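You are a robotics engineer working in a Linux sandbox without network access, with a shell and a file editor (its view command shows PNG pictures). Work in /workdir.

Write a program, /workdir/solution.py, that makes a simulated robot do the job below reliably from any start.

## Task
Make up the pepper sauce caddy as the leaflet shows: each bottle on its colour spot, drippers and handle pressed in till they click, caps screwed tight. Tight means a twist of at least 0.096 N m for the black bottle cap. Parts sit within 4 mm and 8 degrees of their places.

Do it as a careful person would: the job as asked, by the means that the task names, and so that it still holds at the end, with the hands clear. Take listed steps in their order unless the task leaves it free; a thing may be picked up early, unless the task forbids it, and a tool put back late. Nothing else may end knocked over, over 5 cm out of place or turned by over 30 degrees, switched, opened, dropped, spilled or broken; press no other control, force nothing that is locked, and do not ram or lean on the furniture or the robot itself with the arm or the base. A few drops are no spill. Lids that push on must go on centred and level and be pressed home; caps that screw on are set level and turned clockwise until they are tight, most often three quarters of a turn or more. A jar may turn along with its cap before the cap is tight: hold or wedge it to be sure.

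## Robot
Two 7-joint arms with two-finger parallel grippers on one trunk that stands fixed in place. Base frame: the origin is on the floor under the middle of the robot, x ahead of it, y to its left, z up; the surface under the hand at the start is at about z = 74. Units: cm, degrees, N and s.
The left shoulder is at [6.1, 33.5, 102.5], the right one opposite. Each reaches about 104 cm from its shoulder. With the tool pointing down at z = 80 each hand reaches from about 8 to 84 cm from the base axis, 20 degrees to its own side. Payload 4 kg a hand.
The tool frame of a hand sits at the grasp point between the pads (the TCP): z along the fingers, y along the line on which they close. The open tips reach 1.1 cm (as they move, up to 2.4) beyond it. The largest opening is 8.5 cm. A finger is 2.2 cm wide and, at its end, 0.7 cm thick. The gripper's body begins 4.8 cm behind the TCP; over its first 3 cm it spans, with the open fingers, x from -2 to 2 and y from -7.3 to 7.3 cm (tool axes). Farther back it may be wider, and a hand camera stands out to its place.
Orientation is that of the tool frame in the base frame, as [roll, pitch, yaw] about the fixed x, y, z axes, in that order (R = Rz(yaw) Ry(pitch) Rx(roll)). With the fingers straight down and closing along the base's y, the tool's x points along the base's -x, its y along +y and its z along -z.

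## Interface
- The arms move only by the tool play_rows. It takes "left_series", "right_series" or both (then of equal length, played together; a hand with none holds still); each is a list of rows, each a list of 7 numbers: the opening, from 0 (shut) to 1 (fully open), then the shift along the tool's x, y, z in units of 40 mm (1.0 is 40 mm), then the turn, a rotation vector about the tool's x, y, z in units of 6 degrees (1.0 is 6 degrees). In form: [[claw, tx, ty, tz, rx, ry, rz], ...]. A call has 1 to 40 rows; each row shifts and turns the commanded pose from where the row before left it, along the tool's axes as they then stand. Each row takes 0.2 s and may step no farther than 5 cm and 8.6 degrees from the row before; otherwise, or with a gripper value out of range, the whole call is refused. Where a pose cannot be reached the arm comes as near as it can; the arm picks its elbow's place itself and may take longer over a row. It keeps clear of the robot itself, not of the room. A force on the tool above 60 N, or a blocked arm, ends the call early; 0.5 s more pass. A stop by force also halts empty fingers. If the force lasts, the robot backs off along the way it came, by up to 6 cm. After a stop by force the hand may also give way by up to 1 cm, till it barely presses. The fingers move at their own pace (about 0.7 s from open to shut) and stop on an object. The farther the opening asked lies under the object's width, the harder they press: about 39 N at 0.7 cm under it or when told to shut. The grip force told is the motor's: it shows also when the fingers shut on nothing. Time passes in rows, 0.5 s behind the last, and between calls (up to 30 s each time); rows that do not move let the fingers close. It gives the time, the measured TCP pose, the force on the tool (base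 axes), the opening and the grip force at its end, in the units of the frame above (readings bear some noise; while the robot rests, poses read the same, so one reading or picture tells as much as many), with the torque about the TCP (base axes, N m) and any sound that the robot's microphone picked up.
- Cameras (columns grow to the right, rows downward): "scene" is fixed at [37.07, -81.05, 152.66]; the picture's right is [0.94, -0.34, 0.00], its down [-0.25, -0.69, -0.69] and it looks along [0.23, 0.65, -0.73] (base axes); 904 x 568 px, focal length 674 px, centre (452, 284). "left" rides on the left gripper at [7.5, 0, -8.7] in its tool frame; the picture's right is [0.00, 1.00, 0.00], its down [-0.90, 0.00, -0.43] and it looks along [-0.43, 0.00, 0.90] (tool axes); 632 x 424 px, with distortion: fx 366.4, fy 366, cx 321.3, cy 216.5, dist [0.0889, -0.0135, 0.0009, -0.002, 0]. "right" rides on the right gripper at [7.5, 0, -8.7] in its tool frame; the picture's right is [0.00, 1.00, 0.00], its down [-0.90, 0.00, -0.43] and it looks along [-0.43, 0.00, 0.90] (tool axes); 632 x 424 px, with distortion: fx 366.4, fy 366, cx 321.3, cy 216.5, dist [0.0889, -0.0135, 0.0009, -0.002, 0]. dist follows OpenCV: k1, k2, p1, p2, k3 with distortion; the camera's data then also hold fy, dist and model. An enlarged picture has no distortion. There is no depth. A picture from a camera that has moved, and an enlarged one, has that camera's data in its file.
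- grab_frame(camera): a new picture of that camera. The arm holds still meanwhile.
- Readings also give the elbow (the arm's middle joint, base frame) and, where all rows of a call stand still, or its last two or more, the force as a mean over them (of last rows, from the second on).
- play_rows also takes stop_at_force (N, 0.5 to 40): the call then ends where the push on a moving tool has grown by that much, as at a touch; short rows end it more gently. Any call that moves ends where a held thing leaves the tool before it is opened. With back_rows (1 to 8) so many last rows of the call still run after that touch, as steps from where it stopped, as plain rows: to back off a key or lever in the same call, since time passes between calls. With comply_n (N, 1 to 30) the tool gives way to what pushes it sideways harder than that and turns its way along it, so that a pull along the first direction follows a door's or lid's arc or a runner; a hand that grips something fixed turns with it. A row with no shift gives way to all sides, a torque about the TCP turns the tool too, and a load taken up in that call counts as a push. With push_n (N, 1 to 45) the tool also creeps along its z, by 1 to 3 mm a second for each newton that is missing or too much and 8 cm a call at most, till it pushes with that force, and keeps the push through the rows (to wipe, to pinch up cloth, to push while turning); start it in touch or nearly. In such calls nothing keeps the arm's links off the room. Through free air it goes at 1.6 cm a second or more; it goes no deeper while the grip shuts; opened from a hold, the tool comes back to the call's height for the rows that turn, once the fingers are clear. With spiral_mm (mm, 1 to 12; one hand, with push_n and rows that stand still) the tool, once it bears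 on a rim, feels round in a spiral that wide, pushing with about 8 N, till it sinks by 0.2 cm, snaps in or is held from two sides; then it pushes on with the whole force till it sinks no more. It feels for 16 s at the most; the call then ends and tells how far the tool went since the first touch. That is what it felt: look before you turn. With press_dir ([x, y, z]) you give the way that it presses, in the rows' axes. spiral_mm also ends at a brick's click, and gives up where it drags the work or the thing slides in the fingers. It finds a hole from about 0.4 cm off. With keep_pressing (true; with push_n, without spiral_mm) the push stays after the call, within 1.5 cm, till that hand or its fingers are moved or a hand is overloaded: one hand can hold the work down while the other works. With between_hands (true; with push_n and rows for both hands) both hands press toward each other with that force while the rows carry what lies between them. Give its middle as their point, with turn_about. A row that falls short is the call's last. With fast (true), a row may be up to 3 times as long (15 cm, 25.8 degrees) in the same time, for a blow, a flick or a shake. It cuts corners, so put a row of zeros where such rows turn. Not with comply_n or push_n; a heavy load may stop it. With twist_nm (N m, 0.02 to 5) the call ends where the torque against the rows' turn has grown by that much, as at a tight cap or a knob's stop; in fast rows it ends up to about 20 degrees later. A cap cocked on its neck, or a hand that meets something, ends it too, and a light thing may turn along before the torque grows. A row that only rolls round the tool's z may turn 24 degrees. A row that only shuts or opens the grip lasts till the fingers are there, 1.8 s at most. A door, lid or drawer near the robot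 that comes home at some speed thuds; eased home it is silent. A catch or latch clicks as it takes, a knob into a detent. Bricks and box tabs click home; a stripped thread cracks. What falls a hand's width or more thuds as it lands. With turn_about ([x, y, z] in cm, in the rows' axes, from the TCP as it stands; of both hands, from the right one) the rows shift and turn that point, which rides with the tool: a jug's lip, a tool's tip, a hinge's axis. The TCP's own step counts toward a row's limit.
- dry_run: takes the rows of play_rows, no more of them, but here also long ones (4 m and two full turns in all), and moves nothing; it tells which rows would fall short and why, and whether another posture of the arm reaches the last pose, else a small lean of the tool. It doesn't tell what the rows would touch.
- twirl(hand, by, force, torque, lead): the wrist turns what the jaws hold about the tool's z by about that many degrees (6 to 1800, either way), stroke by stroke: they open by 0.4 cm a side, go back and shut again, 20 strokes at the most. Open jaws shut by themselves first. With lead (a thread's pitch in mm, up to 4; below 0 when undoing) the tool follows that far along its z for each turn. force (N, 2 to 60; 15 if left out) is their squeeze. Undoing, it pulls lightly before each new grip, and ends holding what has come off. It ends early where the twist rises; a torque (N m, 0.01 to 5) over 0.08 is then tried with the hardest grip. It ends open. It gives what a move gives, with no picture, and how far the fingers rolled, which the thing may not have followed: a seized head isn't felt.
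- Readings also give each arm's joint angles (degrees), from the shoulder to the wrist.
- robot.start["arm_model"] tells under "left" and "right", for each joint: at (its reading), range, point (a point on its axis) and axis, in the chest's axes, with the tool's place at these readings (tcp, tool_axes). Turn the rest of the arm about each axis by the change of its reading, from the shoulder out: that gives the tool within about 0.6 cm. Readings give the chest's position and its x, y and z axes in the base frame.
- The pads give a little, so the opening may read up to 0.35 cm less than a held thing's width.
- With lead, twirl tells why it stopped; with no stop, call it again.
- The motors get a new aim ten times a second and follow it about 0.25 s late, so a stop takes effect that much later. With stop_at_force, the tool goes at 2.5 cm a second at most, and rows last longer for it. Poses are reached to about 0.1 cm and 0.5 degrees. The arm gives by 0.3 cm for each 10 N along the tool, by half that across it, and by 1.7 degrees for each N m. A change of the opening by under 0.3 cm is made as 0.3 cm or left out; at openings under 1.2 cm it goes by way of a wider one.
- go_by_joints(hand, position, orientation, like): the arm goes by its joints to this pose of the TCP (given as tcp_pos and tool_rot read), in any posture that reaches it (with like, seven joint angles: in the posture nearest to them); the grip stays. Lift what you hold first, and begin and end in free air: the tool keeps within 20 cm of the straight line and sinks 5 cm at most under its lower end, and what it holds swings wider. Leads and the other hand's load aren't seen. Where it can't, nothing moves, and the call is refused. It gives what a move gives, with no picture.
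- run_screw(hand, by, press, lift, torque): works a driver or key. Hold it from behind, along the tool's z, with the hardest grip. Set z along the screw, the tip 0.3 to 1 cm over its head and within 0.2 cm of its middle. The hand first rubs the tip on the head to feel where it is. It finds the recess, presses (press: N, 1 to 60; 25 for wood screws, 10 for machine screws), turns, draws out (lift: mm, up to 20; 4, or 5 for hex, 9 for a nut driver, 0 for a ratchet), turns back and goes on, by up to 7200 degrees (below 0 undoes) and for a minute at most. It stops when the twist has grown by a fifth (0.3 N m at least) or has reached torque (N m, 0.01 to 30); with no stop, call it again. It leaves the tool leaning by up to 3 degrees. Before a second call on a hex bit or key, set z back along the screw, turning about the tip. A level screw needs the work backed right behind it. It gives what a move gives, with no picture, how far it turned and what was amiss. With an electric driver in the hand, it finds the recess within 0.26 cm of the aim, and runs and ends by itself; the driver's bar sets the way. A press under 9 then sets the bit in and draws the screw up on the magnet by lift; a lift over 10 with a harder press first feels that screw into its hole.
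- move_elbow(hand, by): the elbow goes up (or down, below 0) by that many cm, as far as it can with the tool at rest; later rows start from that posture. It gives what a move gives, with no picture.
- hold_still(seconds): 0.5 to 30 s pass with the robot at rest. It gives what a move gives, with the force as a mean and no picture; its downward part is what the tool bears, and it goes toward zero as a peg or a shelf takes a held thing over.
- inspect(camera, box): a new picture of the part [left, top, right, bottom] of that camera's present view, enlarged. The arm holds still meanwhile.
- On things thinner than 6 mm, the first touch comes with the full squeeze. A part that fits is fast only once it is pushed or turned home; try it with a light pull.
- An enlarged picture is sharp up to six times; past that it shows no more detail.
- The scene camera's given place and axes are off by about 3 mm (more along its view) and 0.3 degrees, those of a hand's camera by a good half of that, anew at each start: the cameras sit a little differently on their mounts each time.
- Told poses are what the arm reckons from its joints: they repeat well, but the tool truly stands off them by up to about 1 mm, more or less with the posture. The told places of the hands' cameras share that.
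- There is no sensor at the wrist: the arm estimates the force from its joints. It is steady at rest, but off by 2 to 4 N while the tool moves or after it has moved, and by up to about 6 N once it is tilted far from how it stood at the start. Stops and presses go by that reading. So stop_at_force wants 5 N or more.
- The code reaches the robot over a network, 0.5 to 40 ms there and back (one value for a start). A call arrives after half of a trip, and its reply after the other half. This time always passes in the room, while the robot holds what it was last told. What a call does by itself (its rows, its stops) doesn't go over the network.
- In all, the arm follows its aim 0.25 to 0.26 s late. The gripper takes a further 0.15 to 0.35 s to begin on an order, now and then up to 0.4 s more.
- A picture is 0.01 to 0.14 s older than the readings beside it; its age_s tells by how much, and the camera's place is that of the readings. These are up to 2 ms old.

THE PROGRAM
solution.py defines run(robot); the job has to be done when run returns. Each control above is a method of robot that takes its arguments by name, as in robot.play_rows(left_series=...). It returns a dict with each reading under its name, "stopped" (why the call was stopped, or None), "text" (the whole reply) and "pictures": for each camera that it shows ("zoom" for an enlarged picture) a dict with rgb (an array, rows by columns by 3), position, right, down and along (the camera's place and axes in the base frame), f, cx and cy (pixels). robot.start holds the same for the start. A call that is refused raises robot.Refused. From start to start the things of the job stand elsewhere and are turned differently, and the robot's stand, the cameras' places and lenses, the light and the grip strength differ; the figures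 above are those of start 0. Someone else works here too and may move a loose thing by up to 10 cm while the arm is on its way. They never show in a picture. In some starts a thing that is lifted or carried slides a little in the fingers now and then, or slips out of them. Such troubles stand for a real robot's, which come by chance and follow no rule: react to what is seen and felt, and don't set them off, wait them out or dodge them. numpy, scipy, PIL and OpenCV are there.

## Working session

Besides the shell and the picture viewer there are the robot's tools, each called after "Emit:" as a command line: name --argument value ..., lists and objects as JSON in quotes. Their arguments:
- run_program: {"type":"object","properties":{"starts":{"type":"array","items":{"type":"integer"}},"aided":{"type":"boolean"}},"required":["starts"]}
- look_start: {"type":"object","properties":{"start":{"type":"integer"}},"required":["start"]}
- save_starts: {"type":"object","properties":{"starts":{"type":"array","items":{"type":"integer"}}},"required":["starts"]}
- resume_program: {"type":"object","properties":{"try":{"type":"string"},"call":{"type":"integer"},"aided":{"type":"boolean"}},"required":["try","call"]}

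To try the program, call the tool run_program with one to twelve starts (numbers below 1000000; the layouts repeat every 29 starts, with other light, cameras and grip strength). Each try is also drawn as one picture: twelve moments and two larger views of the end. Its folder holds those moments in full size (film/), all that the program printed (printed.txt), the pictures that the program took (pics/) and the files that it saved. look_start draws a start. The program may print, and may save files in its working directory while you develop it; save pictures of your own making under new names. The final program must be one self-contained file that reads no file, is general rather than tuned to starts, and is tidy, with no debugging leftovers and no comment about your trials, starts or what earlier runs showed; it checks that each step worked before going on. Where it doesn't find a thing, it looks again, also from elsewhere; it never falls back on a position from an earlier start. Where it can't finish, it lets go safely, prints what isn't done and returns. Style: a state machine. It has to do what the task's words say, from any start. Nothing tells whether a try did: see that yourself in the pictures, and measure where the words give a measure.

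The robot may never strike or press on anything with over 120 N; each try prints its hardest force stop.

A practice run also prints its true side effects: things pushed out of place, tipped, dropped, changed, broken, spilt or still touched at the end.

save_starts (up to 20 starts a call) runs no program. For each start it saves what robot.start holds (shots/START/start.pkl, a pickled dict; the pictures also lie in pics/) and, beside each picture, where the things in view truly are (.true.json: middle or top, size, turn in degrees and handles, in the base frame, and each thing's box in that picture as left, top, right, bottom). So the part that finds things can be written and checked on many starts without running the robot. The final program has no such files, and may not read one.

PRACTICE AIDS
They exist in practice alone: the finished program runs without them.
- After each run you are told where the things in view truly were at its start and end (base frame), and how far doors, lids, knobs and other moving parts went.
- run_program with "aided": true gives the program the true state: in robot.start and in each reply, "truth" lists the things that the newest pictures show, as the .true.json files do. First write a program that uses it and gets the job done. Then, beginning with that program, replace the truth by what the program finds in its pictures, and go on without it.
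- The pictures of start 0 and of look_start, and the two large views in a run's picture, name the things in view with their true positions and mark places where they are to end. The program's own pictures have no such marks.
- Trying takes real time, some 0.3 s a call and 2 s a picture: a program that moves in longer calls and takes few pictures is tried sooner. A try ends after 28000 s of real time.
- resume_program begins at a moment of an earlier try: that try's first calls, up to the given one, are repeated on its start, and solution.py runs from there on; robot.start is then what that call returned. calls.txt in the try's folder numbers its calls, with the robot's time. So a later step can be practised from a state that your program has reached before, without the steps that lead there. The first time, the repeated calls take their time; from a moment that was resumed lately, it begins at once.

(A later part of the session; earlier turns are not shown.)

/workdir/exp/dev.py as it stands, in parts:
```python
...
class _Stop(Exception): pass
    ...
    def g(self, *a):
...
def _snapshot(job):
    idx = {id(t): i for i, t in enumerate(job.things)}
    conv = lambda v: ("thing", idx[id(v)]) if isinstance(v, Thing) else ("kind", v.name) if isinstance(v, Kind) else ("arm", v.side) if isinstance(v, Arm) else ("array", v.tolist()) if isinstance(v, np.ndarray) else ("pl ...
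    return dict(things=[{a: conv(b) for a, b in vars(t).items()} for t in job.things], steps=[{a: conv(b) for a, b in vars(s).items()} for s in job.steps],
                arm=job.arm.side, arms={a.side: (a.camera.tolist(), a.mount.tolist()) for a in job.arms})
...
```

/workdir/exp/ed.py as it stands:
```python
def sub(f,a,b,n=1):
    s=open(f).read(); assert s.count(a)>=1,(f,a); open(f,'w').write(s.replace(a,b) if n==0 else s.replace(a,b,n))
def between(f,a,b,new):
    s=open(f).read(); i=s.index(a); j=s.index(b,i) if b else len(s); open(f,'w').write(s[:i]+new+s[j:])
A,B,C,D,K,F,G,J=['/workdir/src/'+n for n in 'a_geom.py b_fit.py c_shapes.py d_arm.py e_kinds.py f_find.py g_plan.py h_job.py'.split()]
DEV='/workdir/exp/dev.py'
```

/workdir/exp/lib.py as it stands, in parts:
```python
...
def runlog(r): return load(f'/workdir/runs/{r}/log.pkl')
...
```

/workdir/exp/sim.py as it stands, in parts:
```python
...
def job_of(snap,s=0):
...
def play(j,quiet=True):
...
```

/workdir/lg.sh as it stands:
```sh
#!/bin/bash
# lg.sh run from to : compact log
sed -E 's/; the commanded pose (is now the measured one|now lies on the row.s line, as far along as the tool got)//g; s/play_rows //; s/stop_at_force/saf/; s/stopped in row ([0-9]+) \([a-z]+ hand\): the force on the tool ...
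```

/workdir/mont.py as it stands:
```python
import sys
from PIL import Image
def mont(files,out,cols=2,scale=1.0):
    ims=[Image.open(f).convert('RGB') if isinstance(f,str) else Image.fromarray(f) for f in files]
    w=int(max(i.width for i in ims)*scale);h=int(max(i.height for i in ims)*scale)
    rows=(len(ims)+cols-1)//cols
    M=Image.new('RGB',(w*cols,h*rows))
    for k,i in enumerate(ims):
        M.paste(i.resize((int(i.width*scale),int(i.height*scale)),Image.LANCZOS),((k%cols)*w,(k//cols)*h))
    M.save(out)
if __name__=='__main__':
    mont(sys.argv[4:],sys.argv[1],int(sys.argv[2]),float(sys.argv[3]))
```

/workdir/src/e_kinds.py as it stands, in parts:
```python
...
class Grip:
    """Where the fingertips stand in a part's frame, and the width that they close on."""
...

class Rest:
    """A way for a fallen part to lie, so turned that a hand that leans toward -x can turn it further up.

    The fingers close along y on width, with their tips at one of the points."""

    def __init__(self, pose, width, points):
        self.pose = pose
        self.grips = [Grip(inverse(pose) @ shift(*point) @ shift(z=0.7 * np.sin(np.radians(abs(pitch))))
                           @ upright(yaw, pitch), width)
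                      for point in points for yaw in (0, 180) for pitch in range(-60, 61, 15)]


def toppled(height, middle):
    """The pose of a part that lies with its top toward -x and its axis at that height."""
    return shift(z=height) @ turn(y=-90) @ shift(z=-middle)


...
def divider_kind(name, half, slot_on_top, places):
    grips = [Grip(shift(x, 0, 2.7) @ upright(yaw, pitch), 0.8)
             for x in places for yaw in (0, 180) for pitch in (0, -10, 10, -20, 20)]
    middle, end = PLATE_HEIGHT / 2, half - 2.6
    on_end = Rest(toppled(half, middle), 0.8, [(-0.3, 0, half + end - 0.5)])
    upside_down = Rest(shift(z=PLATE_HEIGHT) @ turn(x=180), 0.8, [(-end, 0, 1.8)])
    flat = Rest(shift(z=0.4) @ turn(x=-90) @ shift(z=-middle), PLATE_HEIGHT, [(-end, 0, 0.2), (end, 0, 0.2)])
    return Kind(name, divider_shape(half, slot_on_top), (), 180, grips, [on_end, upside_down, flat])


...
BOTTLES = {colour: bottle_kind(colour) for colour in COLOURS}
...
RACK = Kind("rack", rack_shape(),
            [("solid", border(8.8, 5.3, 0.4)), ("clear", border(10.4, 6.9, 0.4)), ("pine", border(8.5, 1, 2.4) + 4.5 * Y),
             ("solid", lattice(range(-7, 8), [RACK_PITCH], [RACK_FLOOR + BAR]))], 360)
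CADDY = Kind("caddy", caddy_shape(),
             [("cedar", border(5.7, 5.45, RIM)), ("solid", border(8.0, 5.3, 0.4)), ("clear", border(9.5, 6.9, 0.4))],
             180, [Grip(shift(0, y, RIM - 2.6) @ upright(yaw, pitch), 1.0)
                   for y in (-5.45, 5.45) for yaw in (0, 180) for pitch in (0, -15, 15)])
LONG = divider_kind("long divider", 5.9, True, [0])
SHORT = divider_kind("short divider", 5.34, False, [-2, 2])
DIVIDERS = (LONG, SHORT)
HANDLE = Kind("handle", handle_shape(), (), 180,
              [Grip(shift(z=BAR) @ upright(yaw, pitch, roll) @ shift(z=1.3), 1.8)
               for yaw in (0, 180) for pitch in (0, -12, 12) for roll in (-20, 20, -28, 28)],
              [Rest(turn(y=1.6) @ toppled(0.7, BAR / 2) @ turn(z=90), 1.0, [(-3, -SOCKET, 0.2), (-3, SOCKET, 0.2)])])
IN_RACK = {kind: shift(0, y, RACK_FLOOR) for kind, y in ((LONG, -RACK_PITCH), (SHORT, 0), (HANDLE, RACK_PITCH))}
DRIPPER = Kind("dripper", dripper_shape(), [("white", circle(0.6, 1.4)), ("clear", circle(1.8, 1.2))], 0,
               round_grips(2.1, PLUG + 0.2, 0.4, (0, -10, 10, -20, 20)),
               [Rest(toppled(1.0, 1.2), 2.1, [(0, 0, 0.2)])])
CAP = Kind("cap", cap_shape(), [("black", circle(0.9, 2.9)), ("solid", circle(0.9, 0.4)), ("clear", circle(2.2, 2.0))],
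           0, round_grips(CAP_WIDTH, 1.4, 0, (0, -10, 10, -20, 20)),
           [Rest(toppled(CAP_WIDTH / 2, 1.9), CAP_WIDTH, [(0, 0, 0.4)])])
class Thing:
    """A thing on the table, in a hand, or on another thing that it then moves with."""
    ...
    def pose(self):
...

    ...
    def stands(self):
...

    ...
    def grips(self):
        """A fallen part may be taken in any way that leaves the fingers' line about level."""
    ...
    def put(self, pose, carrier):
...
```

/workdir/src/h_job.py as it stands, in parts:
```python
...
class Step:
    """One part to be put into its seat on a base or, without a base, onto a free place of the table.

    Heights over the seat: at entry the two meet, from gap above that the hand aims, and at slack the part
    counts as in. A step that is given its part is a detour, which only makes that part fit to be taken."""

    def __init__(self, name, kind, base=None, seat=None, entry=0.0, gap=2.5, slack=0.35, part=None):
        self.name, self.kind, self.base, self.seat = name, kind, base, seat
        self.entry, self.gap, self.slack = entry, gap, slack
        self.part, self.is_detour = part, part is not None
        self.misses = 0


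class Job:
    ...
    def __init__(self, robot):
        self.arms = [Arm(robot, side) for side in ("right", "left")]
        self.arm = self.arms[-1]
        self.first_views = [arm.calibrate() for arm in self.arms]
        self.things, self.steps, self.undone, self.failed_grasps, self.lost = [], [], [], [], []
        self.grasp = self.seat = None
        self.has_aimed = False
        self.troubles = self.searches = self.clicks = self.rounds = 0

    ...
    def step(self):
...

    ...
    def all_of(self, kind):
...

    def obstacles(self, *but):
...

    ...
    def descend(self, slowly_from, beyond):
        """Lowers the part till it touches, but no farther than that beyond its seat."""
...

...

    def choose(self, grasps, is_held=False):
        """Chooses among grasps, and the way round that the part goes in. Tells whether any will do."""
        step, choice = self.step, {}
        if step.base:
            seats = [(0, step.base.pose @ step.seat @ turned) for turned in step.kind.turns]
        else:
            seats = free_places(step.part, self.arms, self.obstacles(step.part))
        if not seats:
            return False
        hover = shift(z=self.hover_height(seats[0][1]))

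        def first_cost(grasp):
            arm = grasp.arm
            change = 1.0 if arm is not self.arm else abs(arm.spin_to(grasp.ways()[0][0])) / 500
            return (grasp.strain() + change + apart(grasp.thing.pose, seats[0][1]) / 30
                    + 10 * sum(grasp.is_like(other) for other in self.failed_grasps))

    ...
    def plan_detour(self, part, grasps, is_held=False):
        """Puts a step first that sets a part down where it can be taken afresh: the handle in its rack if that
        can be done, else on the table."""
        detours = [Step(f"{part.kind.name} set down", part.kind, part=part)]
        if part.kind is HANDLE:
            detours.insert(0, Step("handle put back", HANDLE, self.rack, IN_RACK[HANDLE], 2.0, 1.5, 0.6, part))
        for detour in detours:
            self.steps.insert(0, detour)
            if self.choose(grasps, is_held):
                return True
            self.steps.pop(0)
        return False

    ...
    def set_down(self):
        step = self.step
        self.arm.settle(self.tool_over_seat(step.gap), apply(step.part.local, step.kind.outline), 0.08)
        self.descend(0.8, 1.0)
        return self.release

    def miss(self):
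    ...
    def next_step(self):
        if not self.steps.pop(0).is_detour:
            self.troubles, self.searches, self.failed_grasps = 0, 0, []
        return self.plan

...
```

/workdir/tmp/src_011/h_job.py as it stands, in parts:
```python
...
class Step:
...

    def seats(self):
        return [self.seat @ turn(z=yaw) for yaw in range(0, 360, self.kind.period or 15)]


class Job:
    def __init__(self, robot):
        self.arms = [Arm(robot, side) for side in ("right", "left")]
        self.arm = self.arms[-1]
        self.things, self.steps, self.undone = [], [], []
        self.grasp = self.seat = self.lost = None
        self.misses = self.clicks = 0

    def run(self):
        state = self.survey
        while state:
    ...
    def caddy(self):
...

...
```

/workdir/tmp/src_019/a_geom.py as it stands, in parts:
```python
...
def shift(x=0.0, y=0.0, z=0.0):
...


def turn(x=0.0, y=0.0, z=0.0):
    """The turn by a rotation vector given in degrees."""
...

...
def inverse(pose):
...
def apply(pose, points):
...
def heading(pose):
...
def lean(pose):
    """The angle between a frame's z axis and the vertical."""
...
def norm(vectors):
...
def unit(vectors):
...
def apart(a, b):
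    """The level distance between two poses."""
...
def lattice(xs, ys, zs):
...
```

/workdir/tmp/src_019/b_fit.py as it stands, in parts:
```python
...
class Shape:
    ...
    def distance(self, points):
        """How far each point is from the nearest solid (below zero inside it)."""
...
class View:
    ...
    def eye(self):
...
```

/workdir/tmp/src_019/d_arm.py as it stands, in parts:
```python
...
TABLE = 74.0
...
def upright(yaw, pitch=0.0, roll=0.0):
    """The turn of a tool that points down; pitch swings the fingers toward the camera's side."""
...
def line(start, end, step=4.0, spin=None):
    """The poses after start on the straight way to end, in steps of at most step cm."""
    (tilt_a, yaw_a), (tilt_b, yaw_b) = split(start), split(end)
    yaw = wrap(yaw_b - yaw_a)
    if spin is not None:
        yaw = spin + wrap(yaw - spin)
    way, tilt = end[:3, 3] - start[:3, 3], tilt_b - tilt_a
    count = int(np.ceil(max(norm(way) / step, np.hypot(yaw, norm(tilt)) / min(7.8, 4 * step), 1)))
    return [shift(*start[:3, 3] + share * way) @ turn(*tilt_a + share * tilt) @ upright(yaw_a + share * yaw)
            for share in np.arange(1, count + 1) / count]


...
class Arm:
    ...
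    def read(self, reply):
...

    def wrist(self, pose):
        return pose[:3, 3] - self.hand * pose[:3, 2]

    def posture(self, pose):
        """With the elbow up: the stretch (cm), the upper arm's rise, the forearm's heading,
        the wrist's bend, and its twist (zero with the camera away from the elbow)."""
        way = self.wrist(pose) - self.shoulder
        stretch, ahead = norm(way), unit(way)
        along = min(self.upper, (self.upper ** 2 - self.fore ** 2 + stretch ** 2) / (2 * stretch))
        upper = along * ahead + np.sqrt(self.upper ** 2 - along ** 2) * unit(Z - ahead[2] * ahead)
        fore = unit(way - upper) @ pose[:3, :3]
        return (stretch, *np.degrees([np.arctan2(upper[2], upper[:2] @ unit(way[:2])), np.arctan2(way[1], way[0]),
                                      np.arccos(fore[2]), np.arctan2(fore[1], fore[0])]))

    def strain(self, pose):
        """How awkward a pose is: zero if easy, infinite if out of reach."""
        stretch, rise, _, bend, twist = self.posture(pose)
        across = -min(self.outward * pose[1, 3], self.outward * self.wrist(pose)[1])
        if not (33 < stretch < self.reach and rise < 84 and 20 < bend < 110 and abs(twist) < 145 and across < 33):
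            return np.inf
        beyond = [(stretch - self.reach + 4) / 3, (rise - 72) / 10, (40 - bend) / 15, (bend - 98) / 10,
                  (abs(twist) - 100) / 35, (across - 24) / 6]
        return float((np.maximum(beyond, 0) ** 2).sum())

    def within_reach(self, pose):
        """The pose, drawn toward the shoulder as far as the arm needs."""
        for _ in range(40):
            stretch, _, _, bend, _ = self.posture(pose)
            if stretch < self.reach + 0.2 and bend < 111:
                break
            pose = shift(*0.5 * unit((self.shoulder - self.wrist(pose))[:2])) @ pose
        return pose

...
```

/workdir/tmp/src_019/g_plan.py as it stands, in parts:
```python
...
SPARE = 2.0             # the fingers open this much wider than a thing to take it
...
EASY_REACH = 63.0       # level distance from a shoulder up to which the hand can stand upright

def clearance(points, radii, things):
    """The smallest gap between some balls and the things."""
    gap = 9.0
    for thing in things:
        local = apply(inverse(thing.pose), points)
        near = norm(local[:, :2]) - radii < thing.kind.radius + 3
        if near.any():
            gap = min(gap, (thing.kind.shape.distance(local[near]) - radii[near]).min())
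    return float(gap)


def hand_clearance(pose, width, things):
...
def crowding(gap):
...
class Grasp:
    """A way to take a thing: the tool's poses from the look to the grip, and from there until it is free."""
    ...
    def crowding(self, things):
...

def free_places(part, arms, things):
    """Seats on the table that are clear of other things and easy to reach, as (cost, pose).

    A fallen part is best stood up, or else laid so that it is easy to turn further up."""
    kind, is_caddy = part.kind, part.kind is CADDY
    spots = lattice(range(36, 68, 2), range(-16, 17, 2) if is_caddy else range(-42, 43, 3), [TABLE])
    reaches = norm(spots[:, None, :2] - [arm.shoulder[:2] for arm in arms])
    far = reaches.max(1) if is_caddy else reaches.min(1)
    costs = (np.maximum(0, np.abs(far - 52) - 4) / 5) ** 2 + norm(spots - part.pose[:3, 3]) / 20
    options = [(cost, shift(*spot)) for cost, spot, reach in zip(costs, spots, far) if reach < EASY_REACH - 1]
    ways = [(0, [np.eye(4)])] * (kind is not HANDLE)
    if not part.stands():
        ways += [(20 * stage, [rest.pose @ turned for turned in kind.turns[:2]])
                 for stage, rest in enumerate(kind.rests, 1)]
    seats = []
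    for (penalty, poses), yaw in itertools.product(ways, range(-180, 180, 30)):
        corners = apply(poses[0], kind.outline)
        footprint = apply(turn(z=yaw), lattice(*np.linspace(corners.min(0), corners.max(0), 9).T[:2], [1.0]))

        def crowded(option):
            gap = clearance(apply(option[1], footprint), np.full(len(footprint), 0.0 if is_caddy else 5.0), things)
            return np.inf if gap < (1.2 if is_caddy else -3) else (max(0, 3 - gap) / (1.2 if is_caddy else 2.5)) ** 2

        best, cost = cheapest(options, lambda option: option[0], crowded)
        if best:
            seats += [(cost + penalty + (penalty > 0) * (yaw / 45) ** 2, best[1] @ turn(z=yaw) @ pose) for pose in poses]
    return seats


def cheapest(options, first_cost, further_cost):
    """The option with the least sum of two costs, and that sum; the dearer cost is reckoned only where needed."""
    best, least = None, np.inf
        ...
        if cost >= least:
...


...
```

View /workdir/tmp/a.png

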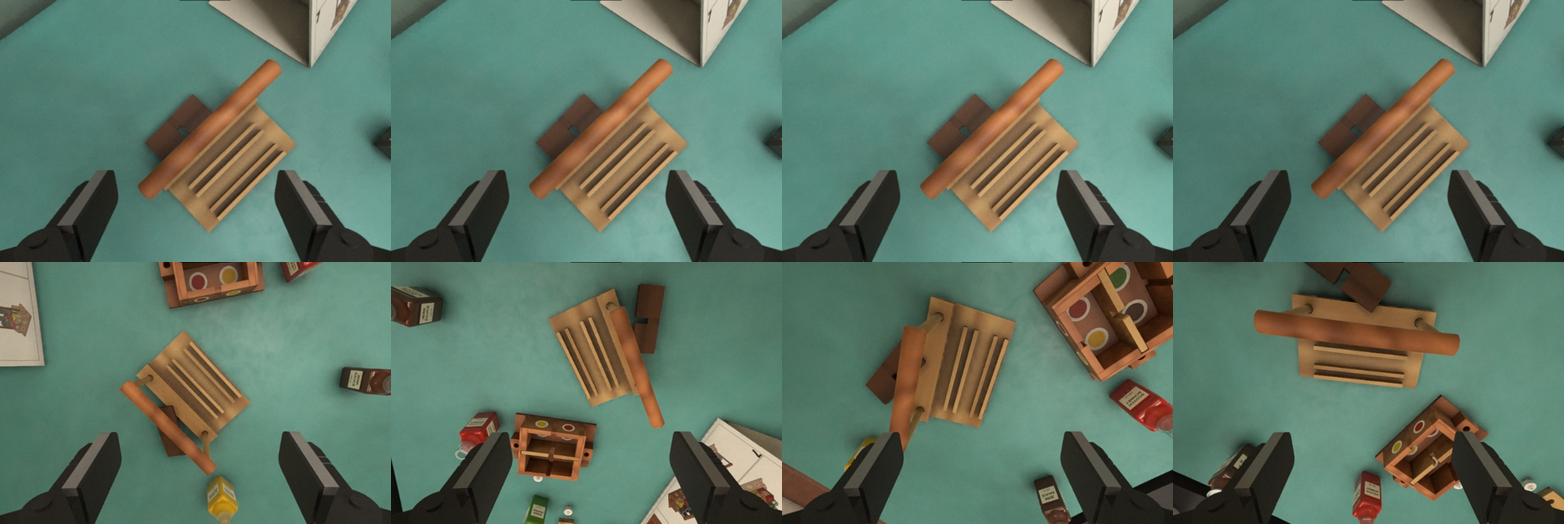

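```bash
cd /workdir && cat > /tmp/e.py <<'EOF'
exec(open('/workdir/exp/ed.py').read())
between(K,'class Rest:','def toppled','''class Rest:
    """A way for a fallen part to lie, so turned that a hand that leans toward -x can turn it further up.

    The fingers close along y on width, with their tips at one of the points; levers are the grips that turn it."""

    def __init__(self, pose, width, points, levers=((0, -45), (180, 45))):
        def grip(point, yaw, pitch):
            tips = shift(*point) @ shift(z=0.7 * np.sin(np.radians(abs(pitch)))) @ upright(yaw, pitch)
            return Grip(inverse(pose) @ tips, width)

        self.pose, self.levers = pose, [grip(points[0], *lever) for lever in levers]
        self.grips = [grip(point, yaw, pitch) for point in points for yaw in (0, 180) for pitch in range(-60, 61, 15)]


''')
sub(K,"[(-0.3, 0, half + end - 0.5)])","[(-0.3, 0, half + end - 0.5)], [(0, -45)])")
between(G,'def free_places(','def cheapest(','''def free_places(part, arms, things, tried):
    """Seats on the table that are clear of other things and easy to reach, as (cost, pose).

    A fallen part is best stood up, or else laid so that it is easy to turn further up, and not as it lay before."""
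    kind, is_caddy = part.kind, part.kind is CADDY
    spots = lattice(range(36, 68, 2), range(-16, 17, 2), [TABLE]) if is_caddy else TABLE_SPOTS
    reaches = norm(spots[:, None, :2] - [arm.shoulder[:2] for arm in arms])
    far = reaches.max(1) if is_caddy else reaches.min(1)
    costs = (np.maximum(0, np.abs(far - 52) - 4) / 5) ** 2 + norm(spots - part.pose[:3, 3]) / 20
    options = [(cost, shift(*spot)) for cost, spot, reach in zip(costs, spots, far)
               if reach < EASY_REACH - 1 or not is_caddy]
    rests = [None] * (kind is not HANDLE) + [rest for rest in kind.rests if rest.levers and not part.stands()]
    seats = []
    for rest, yaw in itertools.product(rests, range(-180, 180, 30)):
        attitude = turn(z=yaw) @ (rest.pose if rest else np.eye(4))
        corners = apply(turn(z=-yaw) @ attitude, kind.outline)
        footprint = apply(turn(z=yaw), lattice(*np.linspace(corners.min(0), corners.max(0), 9).T[:2], [1.0]))

        def further_cost(option):
            seat, cost = Thing(kind, option[1] @ attitude), 0.0
            if rest:
                levers = [Grasp(arm, seat, lever) for arm in arms for lever in rest.levers]
                cost = cheapest(levers, Grasp.strain, lambda grasp: grasp.crowding(things))[1]
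                cost += 8 * sum(apart(seat.pose, pose) < 12 and seat.pose[:3, 2] @ pose[:3, 2] > 0.95 for pose in tried)
            if cost == np.inf:
                return cost
            gap = clearance(apply(option[1], footprint), np.full(len(footprint), 0.0 if is_caddy else 5.0), things)
            return np.inf if gap < (1.2 if is_caddy else -3) else cost + (max(0, 3 - gap) / (1.2 if is_caddy else 2.5)) ** 2

        best, cost = cheapest(options, lambda option: option[0] + 4.6 * bool(rest), further_cost)
        if best:
            stage = kind.rests.index(rest) + 1 if rest else 0
            seats += [(cost + 20 * stage, best[1] @ attitude @ turned) for turned in kind.turns[:None if rest else 1]]
    return seats


''')
sub(G,'''

def clearance(''','''TABLE_SPOTS = lattice(range(36, 76, 3), range(-45, 46, 3), [TABLE])


def clearance(''')
sub(G,"upright\n\nTABLE_SPOTS","upright\nTABLE_SPOTS") if "upright\n\nTABLE_SPOTS" in open(G).read() else None
sub(J,"free_places(step.part, self.arms, self.obstacles(step.part))","free_places(step.part, self.arms, self.obstacles(step.part), self.tried_seats)")
sub(J,"self.things, self.steps, self.undone, self.failed_grasps, self.lost = [], [], [], [], []","self.things, self.steps, self.undone, self.lost = [], [], [], []\n        self.failed_grasps, self.tried_seats = [], []")
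sub(J,"self.troubles, self.searches, self.failed_grasps = 0, 0, []","self.troubles, self.searches, self.failed_grasps, self.tried_seats = 0, 0, [], []")
sub(J,'''        self.descend(0.8, 1.0)
''','''        self.descend(0.8, 1.0)
        self.tried_seats.append(self.seat)
''')
EOF
python3 /tmp/e.py; sed -n 5,14p src/g_plan.py
cat > exp/t_stand.py <<'EOF'
"random fallen poses -> planner; usage: kindword count seed"
exec(open('/workdir/exp/sim.py').read())
word,n,seed=sys.argv[1],int(sys.argv[2]),int(sys.argv[3]); rng=np.random.default_rng(seed)
RUNS=['016_start2','016_start3','016_start8','016_start11','016_start13','016_start14','011_start0','011_start1','011_start4','011_start5','011_start6','011_start7','011_start10','011_start12']
SN=[]
for r in RUNS:
    try: L=runlog(r)
    except Exception: continue
    SN+=[(r,s) for c,s in L['states'] if s['steps'] and word in s['steps'][0]['kind'][1] and s['steps'][0]['base'][0]=='thing' and (r,s['steps'][0]['name']) not in [(a,b['steps'][0]['name']) for a,b in SN]]
ok=0; T0=time.time()
for i in range(n):
    r,snap=SN[rng.integers(len(SN))]; j=job_of(snap,int(r[9:])); k=j.step.kind
    for s in j.steps: s.__dict__.setdefault('misses',0); s.gap=max(s.gap,1.0)
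    parts=[t for t in j.all_of(k) if t.carrier is None or t.carrier.kind is RACK]; part=parts[0]
    for p in parts[1:]: j.things.remove(p)
    atts=[x.pose for x in k.rests]
    if k in DIVIDERS: atts=[atts[2]]*3+atts[1:2]
    if k is CAP: atts+=[k.flip]
    if k is DRIPPER: atts+=[shift(z=1.85)@turn(y=-152)]
    ai=rng.integers(len(atts))
    while True:
        c=part.pose[:2,3]+(j.step.base.pose[:2,3]-part.pose[:2,3])*rng.uniform(0,1)**2+rng.normal(0,5,2)
        a=turn(z=rng.uniform(0,360))@atts[ai]@k.turns[rng.integers(len(k.turns))]; pose=shift(*c-apply(a,k.middle)[:2],TABLE)@a
        if clearance(apply(pose,k.skin),np.zeros(len(k.skin)),j.obstacles(part))>0.1 and c[0]>30: break
    part.put(pose,None); t0=time.time(); done,story=play(j); ok+=done
    if not done or len(story)>3 or '-v' in sys.argv: print(i,r[9:],ai,c.round(),'OK ' if done else 'BAD',' '.join(story)[:int(os.environ.get('W',150))],flush=True)
print(word,ok,'of',n,f'{(time.time()-T0)/n:.0f}s each')
EOF
(timeout 550 python3 exp/t_stand.py bottle 16 0 -v > tmp/o1.txt 2>&1 &) ; timeout 550 python3 exp/t_stand.py handle 8 0 -v; sleep 5; cat tmp/o1.txt
```

```text
# ----------------------------------------------------------------------------

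STANDOFF = 6.0          # the hand looks at a thing from this far behind its grip
SPARE = 2.0             # the fingers open this much wider than a thing to take it
LET_GO = 1.4            # and this much to leave it
EASY_REACH = 63.0       # level distance from a shoulder up to which the hand can stand upright
TABLE_SPOTS = lattice(range(36, 76, 3), range(-45, 46, 3), [TABLE])


def clearance(points, radii, things):
0 10 1 [63. 29.] OK  l30>60U(85s) l0>0=(0s)
1 10 1 [56. 16.] OK  l45>45U(98s) l0>0=(0s)
Traceback (most recent call last):
  File "/workdir/exp/t_stand.py", line 25, in <module>
    part.put(pose,None); t0=time.time(); done,story=play(j); ok+=done
                                                    ~~~~^^^
  File "<string>", line 36, in play
  File "/workdir/src/h_job.py", line 373, in carry
    self.travel(self.arm, self.tool_over_seat(self.hover_height(self.seat_pose())))
    ~~~~~~~~~~~^^^^^^^^^^^^^^^^^^^^^^^^^^^^^^^^^^^^^^^^^^^^^^^^^^^^^^^^^^^^^^^^^^^^
  File "/workdir/src/h_job.py", line 105, in travel
    arm.go(path)
    ~~~~~~^^^^^^
  File "/workdir/src/d_arm.py", line 162, in go
    if not self.follow(path, **options):
           ~~~~~~~~~~~^^^^^^^^^^^^^^^^^
  File "<string>", line 9, in follow
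AssertionError: (np.float64(0.2142485440588974), np.float64(8.601183247440806))
```

```bash
cd /workdir && pkill -f t_stand; cat > /tmp/e.py <<'EOF'
exec(open('/workdir/exp/ed.py').read())
sub(D,'''    count = int(np.ceil(max(norm(way) / step, np.hypot(yaw, norm(tilt)) / min(7.8, 4 * step), 1)))
''','''    angle = np.hypot(yaw, norm(tilt)) * (1 + max(norm(tilt_a), norm(tilt_b)) / 300)
    count = int(np.ceil(max(norm(way) / step, angle / min(7.8, 4 * step), 1)))
''')
between(D,'    def wrist(self, pose):','    def within_reach','''    def wrist(self, pose):
        return pose[..., :3, 3] - self.hand * pose[..., :3, 2]

    def posture(self, pose):
        """With the elbow up: the stretch (cm), the upper arm's rise, the forearm's heading,
        the wrist's bend, and its twist (zero with the camera away from the elbow)."""
        way = self.wrist(pose) - self.shoulder
        stretch, ahead = norm(way), unit(way)
        along = np.minimum(self.upper, (self.upper ** 2 - self.fore ** 2 + stretch ** 2) / (2 * stretch))[..., None]
        upper = along * ahead + np.sqrt(self.upper ** 2 - along ** 2) * unit(Z - ahead[..., 2:] * ahead)
        x, y, z = np.moveaxis((unit(way - upper)[..., None] * pose[..., :3, :3]).sum(-2), -1, 0)
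        rise = np.arctan2(upper[..., 2], (upper[..., :2] * unit(way[..., :2])).sum(-1))
        return stretch, *np.degrees([rise, np.arctan2(way[..., 1], way[..., 0]), np.arccos(z), np.arctan2(y, x)])

    def strain(self, pose):
        """How awkward a pose is, or each of several: zero if easy, infinite if out of reach."""
        stretch, rise, _, bend, twist = self.posture(pose)
        across = -np.minimum(self.outward * pose[..., 1, 3], self.outward * self.wrist(pose)[..., 1])
        beyond = np.array([(stretch - self.reach + 4) / 3, (37 - stretch) / 3, (rise - 72) / 10, (40 - bend) / 15,
                           (bend - 98) / 10, (abs(twist) - 100) / 35, (across - 24) / 7])
        return np.where(beyond.max(0) < 1.3, (np.maximum(beyond, 0) ** 2).sum(0), np.inf)[()]

''')
between(G,'def free_places(','def cheapest(','''def places_for_caddy(caddy, arms, things):
    """Clear seats on the table that both hands reach with ease, as (cost, pose)."""
    spots = lattice(range(36, 68, 2), range(-16, 17, 2), [TABLE])
    far = norm(spots[:, None, :2] - [arm.shoulder[:2] for arm in arms]).max(1)
    costs = np.where(far < EASY_REACH - 1, reach_cost(far) + norm(spots - caddy.pose[:3, 3]) / 20, np.inf)

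    def crowded(seat):
        gap = floor_room(CADDY, seat, things)
        return np.inf if gap < 1.2 else (max(0, 3 - gap) / 1.2) ** 2

    return [seat for yaw in YAWS for seat in best_place(spots, costs, turn(z=yaw), crowded)]


def places_for_part(part, rest, arms, things, tried):
    """Clear seats on the table for a part to stand, or to lie as rest says, as (cost, pose).

    Lying, it should be easy to turn further up, and not lie as it did before."""
    kind, spots = part.kind, lattice(range(36, 76, 3), range(-45, 46, 3), [TABLE])
    far = norm(spots[:, None, :2] - [arm.shoulder[:2] for arm in arms]).min(1)
    levers = [(arm, lever) for arm in arms for lever in (rest.levers if rest else ())]

    def crowded(seat):
        gap = floor_room(kind, seat, things)
        cost = np.inf if gap < 2 else (max(0, 8 - gap) / 2.5) ** 2
        if rest and cost < np.inf:
            grasps = [Grasp(arm, Thing(kind, seat), lever) for arm, lever in levers]
            cost += cheapest(grasps, Grasp.strain, lambda grasp: grasp.crowding(things))[1] - 4.5
        return cost + 8 * sum(apart(seat, pose) < 12 and seat[:3, 2] @ pose[:3, 2] > 0.95 for pose in tried)

    seats = []
    for yaw in YAWS:
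        attitude = turn(z=yaw) @ (rest.pose if rest else np.eye(4))
        poses = np.array([shift(*spot) for spot in spots]) @ attitude
        strains = [arm.strain(poses @ lever.pose) for arm, lever in levers]
        costs = norm(spots - part.pose[:3, 3]) / 20 + (np.min(strains, 0) + reach_cost(far) / 4 if rest
                                                       else reach_cost(far))
        seats += [(cost, seat @ turned) for cost, seat in best_place(spots, costs, attitude, crowded)
                  for turned in kind.turns[:None if rest else 1]]
    return seats


def reach_cost(distance):
    return (np.maximum(0, np.abs(distance - 52) - 4) / 5) ** 2


def floor_room(kind, seat, things):
    """The gap between the things and the patch of table that a part covers."""
    axes = turn(z=heading(seat) if abs(seat[2, 0]) < 0.5 else heading(seat @ turn(y=90)))
    corners = apply(inverse(axes) @ seat, kind.outline)
    patch = lattice(*np.linspace(corners.min(0), corners.max(0), 9).T[:2], [TABLE + 1.0])
    return clearance(apply(axes, patch), np.zeros(len(patch)), things, 8.0)


def best_place(spots, costs, attitude, further_cost):
    """The spot with the least sum of costs, as a list of one (cost, pose), or an empty one."""
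    best, cost = cheapest(range(len(spots)), costs.__getitem__, lambda i: further_cost(shift(*spots[i]) @ attitude))
    return [] if best is None else [(cost, shift(*spots[best]) @ attitude)]


''')
sub(G,"TABLE_SPOTS = lattice(range(36, 76, 3), range(-45, 46, 3), [TABLE])","YAWS = range(-180, 180, 30)")
sub(G,'''def clearance(points, radii, things):
    """The smallest gap between some balls and the things."""
    gap = 9.0
    for thing in things:
        local = apply(inverse(thing.pose), points)
        near = norm(local[:, :2]) - radii < thing.kind.radius + 3
        if near.any():
            gap = min(gap, (thing.kind.shape.distance(local[near]) - radii[near]).min())
''','''def clearance(points, radii, things, gap=4.0):
    """The smallest gap between some balls and the things, or the given one if there is none smaller."""
    for thing in things:
        pose, kind = thing.pose, thing.kind
        local = (points - pose[:3, 3]) @ pose[:3, :3]
        near = (norm(local[:, :2]) - radii < kind.radius + gap) & (local[:, 2] - radii < kind.height + gap)
        if near.any():
            gap = min(gap, (kind.shape.distance(local[near]) - radii[near]).min())
''')
sub(J,'''    def choose(self, grasps, is_held=False):
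        """Chooses among grasps, and the way round that the part goes in. Tells whether any will do."""
        step, choice = self.step, {}
        if step.base:
            seats = [(0, step.base.pose @ step.seat @ turned) for turned in step.kind.turns]
        else:
            seats = free_places(step.part, self.arms, self.obstacles(step.part), self.tried_seats)
        if not seats:
''','''    def seats(self):
        """The poses in which the step may leave its part, each with a cost."""
        step, others = self.step, self.obstacles(self.step.part)
        if step.base:
            return [(0, step.base.pose @ step.seat @ turned) for turned in step.kind.turns]
        if step.kind is CADDY:
            return places_for_caddy(step.part, self.arms, others)
        return places_for_part(step.part, step.rest, self.arms, others, self.tried_seats)

    def choose(self, grasps, is_held=False):
        """Chooses among grasps, and the way round that the part goes in. Tells whether any will do."""
        step, choice, seats = self.step, {}, self.seats()
        if not seats:
''')
between(J,'''        """Puts a step first that sets''','''        for detour in detours:''','''        """Puts a step first that sets a part down to be taken afresh: as it stood at first if that can be done,
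        else as little fallen as can be."""
        detours = [Step("set down", part.kind, part=part, rest=rest) for rest in (None, *part.kind.rests)]
        if part.kind is HANDLE:
            detours[0] = Step("put back", HANDLE, self.rack, IN_RACK[HANDLE], 2.0, 1.5, 0.6, part)
''')
sub(J,"slack=0.35, part=None):","slack=0.35, part=None, rest=None):")
sub(J,'''part is not None
        self.misses = 0''','''part is not None
        self.rest, self.misses = rest, 0''')
sub(J,'''which only makes that part fit to be taken."""''','''which only makes that part fit to be taken;
    it may leave the part lying, as rest says."""''')
sub(DEV,'''("kind", v.name) if isinstance(v, Kind) else ("arm"''','''("kind", v.name) if isinstance(v, Kind) else ("plain", None) if isinstance(v, Rest) else ("arm"''')
sub('/workdir/exp/t_stand.py',"s.__dict__.setdefault('misses',0); ","")
EOF
python3 /tmp/e.py; python3 exp/fake.py 0 3 2>&1 | tail -3; (timeout 500 python3 exp/t_stand.py bottle 30 0 -v > tmp/o1.txt 2>&1 &) ; timeout 400 python3 exp/t_stand.py handle 12 0 -v;  cat tmp/o1.txt
```

```text
0 cad:l0/0.0/0.0->[ 42. -10.] lon:l0/0.6/0.4 sho:l0/0.1/2.2 bro:l12/0.3/0.0 gre:l0/0.0/0.0 yel:l0/0.0/0.0 red:l0/0.0/0.0 dri:r0/0.0/0.6 dri:r0/0.0/0.6 dri:r10/0.2/0.7 dri:r10/0.3/0.7 cap:r0/0.0/0.0 cap:r0/0.2/0.0 cap:r0/0.0/0.0 cap:r0/0.3/0.0 han:l20/1.3/0.0 rows 477s cpu 6
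3 cad:l0/0.0/0.0->[54.  2.] lon:l0/0.0/0.4 sho:l0/0.7/2.2 bro:l12/0.4/0.0 gre:l12/0.3/0.0 yel:l0/0.0/0.0 red:l0/0.0/0.0 dri:l0/0.0/0.6 dri:l10/0.5/0.7 dri:r0/0.0/0.6 dri:r0/0.5/0.6 cap:r0/0.0/0.0 cap:r0/0.2/0.0 cap:r0/0.0/0.0 cap:r0/0.4/0.0 han:l23/1.3/0.0 rows 473s cpu 8
0 7 0 [78. 28.] BAD drag drag drag drag drag drag drag drag drag drag drag drag drag drag [no clear grip on the h]
1 8 0 [52. 31.] BAD drag drag drag drag drag drag drag drag drag drag drag drag drag drag [no clear grip on the h]
0 10 1 [63. 29.] OK  l30>60U(0s) l0>0=(0s)
1 10 1 [56. 16.] OK  l45>45U(1s) l0>0=(0s)
2 5 0 [58. 21.] OK  r45>45U(0s) l0>0=(0s)
3 2 0 [52. 26.] OK  l0>0L(7s) l45>45U(0s) l0>0=(0s)
4 12 1 [67.  4.] OK  drag l0>0L(18s) l30>60U(0s) l0>0=(0s)
5 10 0 [43. 27.] OK  l45>45U(0s) l0>0=(0s)
6 10 0 [46. 47.] OK  l0>0L(7s) l45>45U(0s) l0>0=(0s)
7 1 0 [51. 11.] OK  l45>45U(0s) l0>0=(0s)
8 3 0 [ 50. -23.] OK  r0>0L(10s) r30>60U(1s) r0>0=(0s)
9 4 1 [70. 22.] OK  drag r45>45U(0s) l0>0=(0s)
10 14 1 [47. 23.] OK  l15>15L(19s) r0>0L(19s) l45>45U(1s) l0>0=(0s)
11 8 0 [54. 24.] OK  l45>45U(0s) l0>0=(0s)
12 3 0 [37. 17.] OK  r45>45U(1s) !path s38-61 b5-69 t168 r0>0=(0s)
13 6 1 [47.  3.] OK  drag r0>0L(16s) r45>45U(1s) r0>0=(0s)
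14 7 1 [86. 23.] OK  l45>45U(2s) l12>12=(0s)
15 0 0 [54.  3.] OK  l0>0L(14s) l45>45U(0s) l0>0=(0s)
16 5 0 [61.  1.] OK  r45>45U(0s) r0>0=(0s)
17 13 0 [44. 21.] OK  r0>0L(10s) r30>60U(0s) r0>0=(0s)
18 0 1 [54. 21.] OK  l0>0L(14s) l45>45U(0s) l0>0=(0s)
19 4 0 [45. 25.] OK  r45>45U(0s) l0>0=(0s)
20 4 1 [35. 20.] OK  r45>45U(0s) r12>12=(0s)
21 3 0 [39. 24.] OK  l15>15L(11s) r45>45U(2s) r0>0=(0s)
22 13 1 [44. 38.] OK  l15>15L(8s) l30>60U(0s) l0>0=(0s)
23 5 0 [46. 10.] OK  l45>45U(0s) l0>0=(0s)
24 0 0 [ 59. -13.] OK  r45>45U(1s) r0>0=(0s)
25 8 0 [52. 28.] OK  l0>0L(12s) l45>45U(0s) l0>0=(0s)
26 3 0 [ 67. -15.] OK  r0>0L(13s) r30>60U(1s) r0>0=(0s)
27 2 1 [72.  6.] OK  l30>60U(1s) l0>0=(0s)
28 0 1 [56. -7.] OK  l30>60U(0s) l0>0=(0s)
29 12 0 [60. 32.] OK  l30>60U(0s) l0>0=(0s)
bottle 30 of 30 8s each
```

```bash
cd /workdir && cat > /tmp/t.py <<'EOF'
exec(open('/workdir/exp/lib.py').read())
for k in (BOTTLES['red'],SHORT,LONG,HANDLE,DRIPPER,CAP):
    for i,r in enumerate(k.rests):
        T=shift(z=TABLE)@r.pose
        c=lambda g,T:min(hand_clearance(T@g.pose,g.width+e,[]) for e in (0,SPARE))
        ups=[shift(z=TABLE)@p@t for p in [np.eye(4)]+[x.pose for x in k.rests[:i]] for t in k.turns[:2]]
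        print(k.name,i,np.array([c(g,T) for g in r.grips[:9]]),'levers',[(round(c(g,T),2),[(j//2,round(lean(u@g.pose)),round(c(g,u),1)) for j,u in enumerate(ups) if (u@g.pose)[2,2]<-.4][:3:2]) for g in r.levers])
EOF
python3 /tmp/t.py | sed 's/np.float64//g'
```

```text
red bottle 0 [-2.58  0.55  0.62  0.66  0.68  0.66  0.62  0.55  0.47] levers [((0.55), [(0, 45, 4.0)]), ((0.55), [(0, 45, 4.0)])]
red bottle 1 [-2.08  1.16  1.23  1.27  1.29  1.27  1.23  1.16  1.08] levers [((1.16), [(0, 45, 4.0), (1, 60, (-1.8))]), ((1.16), [(0, 45, 4.0), (1, 60, (-1.8))])]
short divider 0 [4. 4. 4. 4. 4. 4. 4. 4. 4.] levers [(4.0, [(0, 45, (1.9))])]
short divider 1 [-1.37  1.65  1.72  1.76  1.78  1.76  1.72  1.65  1.57] levers [((1.65), [(1, 45, 4.0)]), ((1.65), [(1, 45, 4.0)])]
short divider 2 [-3.09  0.05  0.12  0.16  0.18  0.16  0.12  0.05 -0.03] levers [((0.05), [(1, 45, 4.0)]), ((0.05), [(1, 45, 4.0)])]
long divider 0 [4. 4. 4. 4. 4. 4. 4. 4. 4.] levers [(4.0, [(0, 45, (1.9))])]
long divider 1 [-1.37  1.65  1.72  1.76  1.78  1.76  1.72  1.65  1.57] levers [((1.65), [(1, 45, 4.0)]), ((1.65), [(1, 45, 4.0)])]
long divider 2 [-3.09  0.05  0.12  0.16  0.18  0.16  0.12  0.05 -0.03] levers [((0.05), [(1, 45, 4.0)]), ((0.05), [(1, 45, 4.0)])]
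handle 0 [-2.97  0.05  0.12  0.16  0.18  0.16  0.12  0.05 -0.03] levers [((0.05), [(0, 43, 4.0)]), ((0.05), [(0, 43, 4.0)])]
dripper 0 [-2.98  0.05  0.12  0.16  0.18  0.16  0.12  0.05 -0.03] levers [((0.05), [(0, 45, (0.6))]), ((0.05), [(0, 45, (0.6))])]
cap 0 [-2.81  0.25  0.32  0.36  0.38  0.36  0.32  0.25  0.17] levers [((0.25), [(0, 45, (1.3))]), ((0.25), [(0, 45, (1.3))])]
```

```bash
cd /workdir && pkill -f t_stand; sed -i 's/shift(z=0.7 \* np.sin/shift(z=0.9 * np.sin/' src/e_kinds.py && (timeout 420 python3 exp/t_stand.py divider 14 0 -v > tmp/o1.txt 2>&1 &) ; timeout 420 python3 exp/t_stand.py handle 12 0 -v;  sleep 1; cat tmp/o1.txt
```

```text
0 7 0 [78. 28.] OK  l15>15L(8s) l0>0L(8s) r45>43R(0s) l20>20=(0s)
1 8 0 [52. 31.] OK  l30>58R(0s) !path s44-50 b2-56 t152 l20>20=(0s)
2 14 0 [42. 27.] OK  l15>15L(10s) l45>43R(0s) l20>20=(0s)
3 4 0 [69. 13.] OK  l30>58R(0s) l20>20=(0s)
4 6 0 [54. 10.] OK  l0>0L(11s) l45>43R(0s) l20>20=(0s)
5 6 0 [60.  5.] OK  l30>58R(0s) !path s38-51 b2-55 t114 l20>20=(0s)
6 13 0 [82. 43.] OK  drag l30>58R(0s) l20>20=(0s)
7 0 0 [60.  9.] OK  l45>43R(0s) l20>20=(0s)
8 1 0 [64. -5.] OK  l30>58R(0s) l20>20=(0s)
9 13 0 [80. 29.] OK  l45>43R(0s) l20>20=(0s)
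10 3 0 [75. 26.] OK  l30>30L(8s) l45>43R(0s) l23>23=(0s)
11 0 0 [55.  7.] OK  r45>43R(0s) l20>20=(0s)
handle 12 of 12 5s each
0 7 2 [55. 16.] OK  l0>0L(23s) l45>45L(3s) !path s68-71 b107-118 t10 l60>30U(1s) l0>0=(0s)
1 14 2 [47. 18.] OK  l0>0L(24s) r45>45L(6s) r45>45U(2s) r0>0=(0s)
2 1 3 [58.  9.] OK  l30>60L(3s) l45>45U(1s) l0>0=(0s)
```

```bash
cd /workdir && pkill -f t_stand; cat tmp/o1.txt | tail -n +4; timeout 300 python3 -m cProfile -s cumtime exp/t_stand.py divider 1 0 -v 2>&1 | grep -v "^$" | head -32 | cut -c1-140; ./lg.sh 019_start2 1 999 200 | sed -n '/#10 see/,/#12 see/p'
```

```text
3 12 0 [53.  9.] OK  l45>45L(3s) r45>45U(1s) r10>10=(0s)
0 7 2 [55. 16.] OK  l0>0L(30s) l45>45L(4s) !path s68-71 b107-118 t10 l60>30U(1s) l0>0=(0s)
divider 1 of 1 36s each
         23788029 function calls (23672409 primitive calls) in 36.898 seconds
   Ordered by: cumulative time
   ncalls  tottime  percall  cumtime  percall filename:lineno(function)
    532/1    0.009    0.000   36.899   36.899 {built-in method builtins.exec}
        1    0.015    0.015   36.899   36.899 t_stand.py:1(<module>)
        1    0.000    0.000   36.030   36.030 <string>:31(play)
        4    0.000    0.000   35.675    8.919 h_job.py:331(plan)
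       11    0.000    0.000   35.670    3.243 h_job.py:242(choose)
      317    0.000    0.000   35.622    0.112 {built-in method builtins.any}
        6    0.000    0.000   35.621    5.937 h_job.py:341(<genexpr>)
        3    0.000    0.000   35.616   11.872 h_job.py:285(plan_detour)
  2307/95    0.030    0.000   35.416    0.373 g_plan.py:190(cheapest)
       11    0.000    0.000   34.140    3.104 h_job.py:233(seats)
        7    0.052    0.007   34.140    4.877 g_plan.py:144(places_for_part)
       84    0.001    0.000   33.891    0.403 g_plan.py:184(best_place)
    12119    0.061    0.000   33.842    0.003 g_plan.py:186(<lambda>)
    12119    0.055    0.000   33.706    0.003 g_plan.py:152(crowded)
    31788    5.152    0.000   27.749    0.001 g_plan.py:14(clearance)
     2730    0.134    0.000   19.842    0.007 g_plan.py:118(crowding)
     2570    0.006    0.000   18.781    0.007 g_plan.py:157(<lambda>)
    19485    0.087    0.000   16.818    0.001 g_plan.py:25(hand_clearance)
    67523    7.564    0.000   15.984    0.000 b_fit.py:79(distance)
    12119    0.138    0.000   12.425    0.001 g_plan.py:176(floor_room)
  1494618    1.171    0.000   11.273    0.000 a_geom.py:66(norm)
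  1494618    5.514    0.000    9.935    0.000 _linalg.py:2623(norm)
  3140929    7.164    0.000    7.164    0.000 {method 'reduce' of 'numpy.ufunc' objects}
   759626    0.332    0.000    3.069    0.000 {method 'max' of 'numpy.ndarray' objects}
   759626    0.192    0.000    2.737    0.000 _methods.py:41(_amax)
43353/19979    0.049    0.000    2.727    0.000 {built-in method builtins.sorted}
    47489    0.019    0.000    2.688    0.000 g_plan.py:193(<genexpr>)
[95 174s] #10 see short divider sup 0.73 [0.05 -0.02 -0.03 -0.14 -0.39 0.24] true short dar d[-1.73 -1.37 -1.52] yaw0 tilt83
[99 182s] take w 4.39 g 42.3 F [1.5 2.1 -1. ]
[99 182s] TROUBLE no clear way for the left hand
[100 183s] TROUBLE no clear way for the left hand
[101 189s] TROUBLE no clear way for the left hand
[104 204s] {} off [0.02 -0.09 -0.13] F [2.5 2.8 -0.4] T [-0.36 0.41 -0.43] w 4.39 heard: thud
[105 204s] #11 load short divider sup 0.74 [0.07 0 -0.16 0.56 -0.74 0 ] true short dar d[1.87 1.16 -5.34] yaw4 tilt90
[109 210s] {'saf': 9} off [0.03 -0.05 0.85] F [2.1 2.1 1.2] T [-0.24 0.35 -0.28] w 4.39 | STOP19 | 
[109 210s] set_down left [0.06 0.02 0.01 -0.16 0.08 0.26] misses 0
[112 213s] #12 see short divider sup 0.85 [0.11 -0.03 4.4 -179.66 -1.41 0.16] true short dar d[-2.02 -0.97 -5.23] yaw11 tilt90
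```

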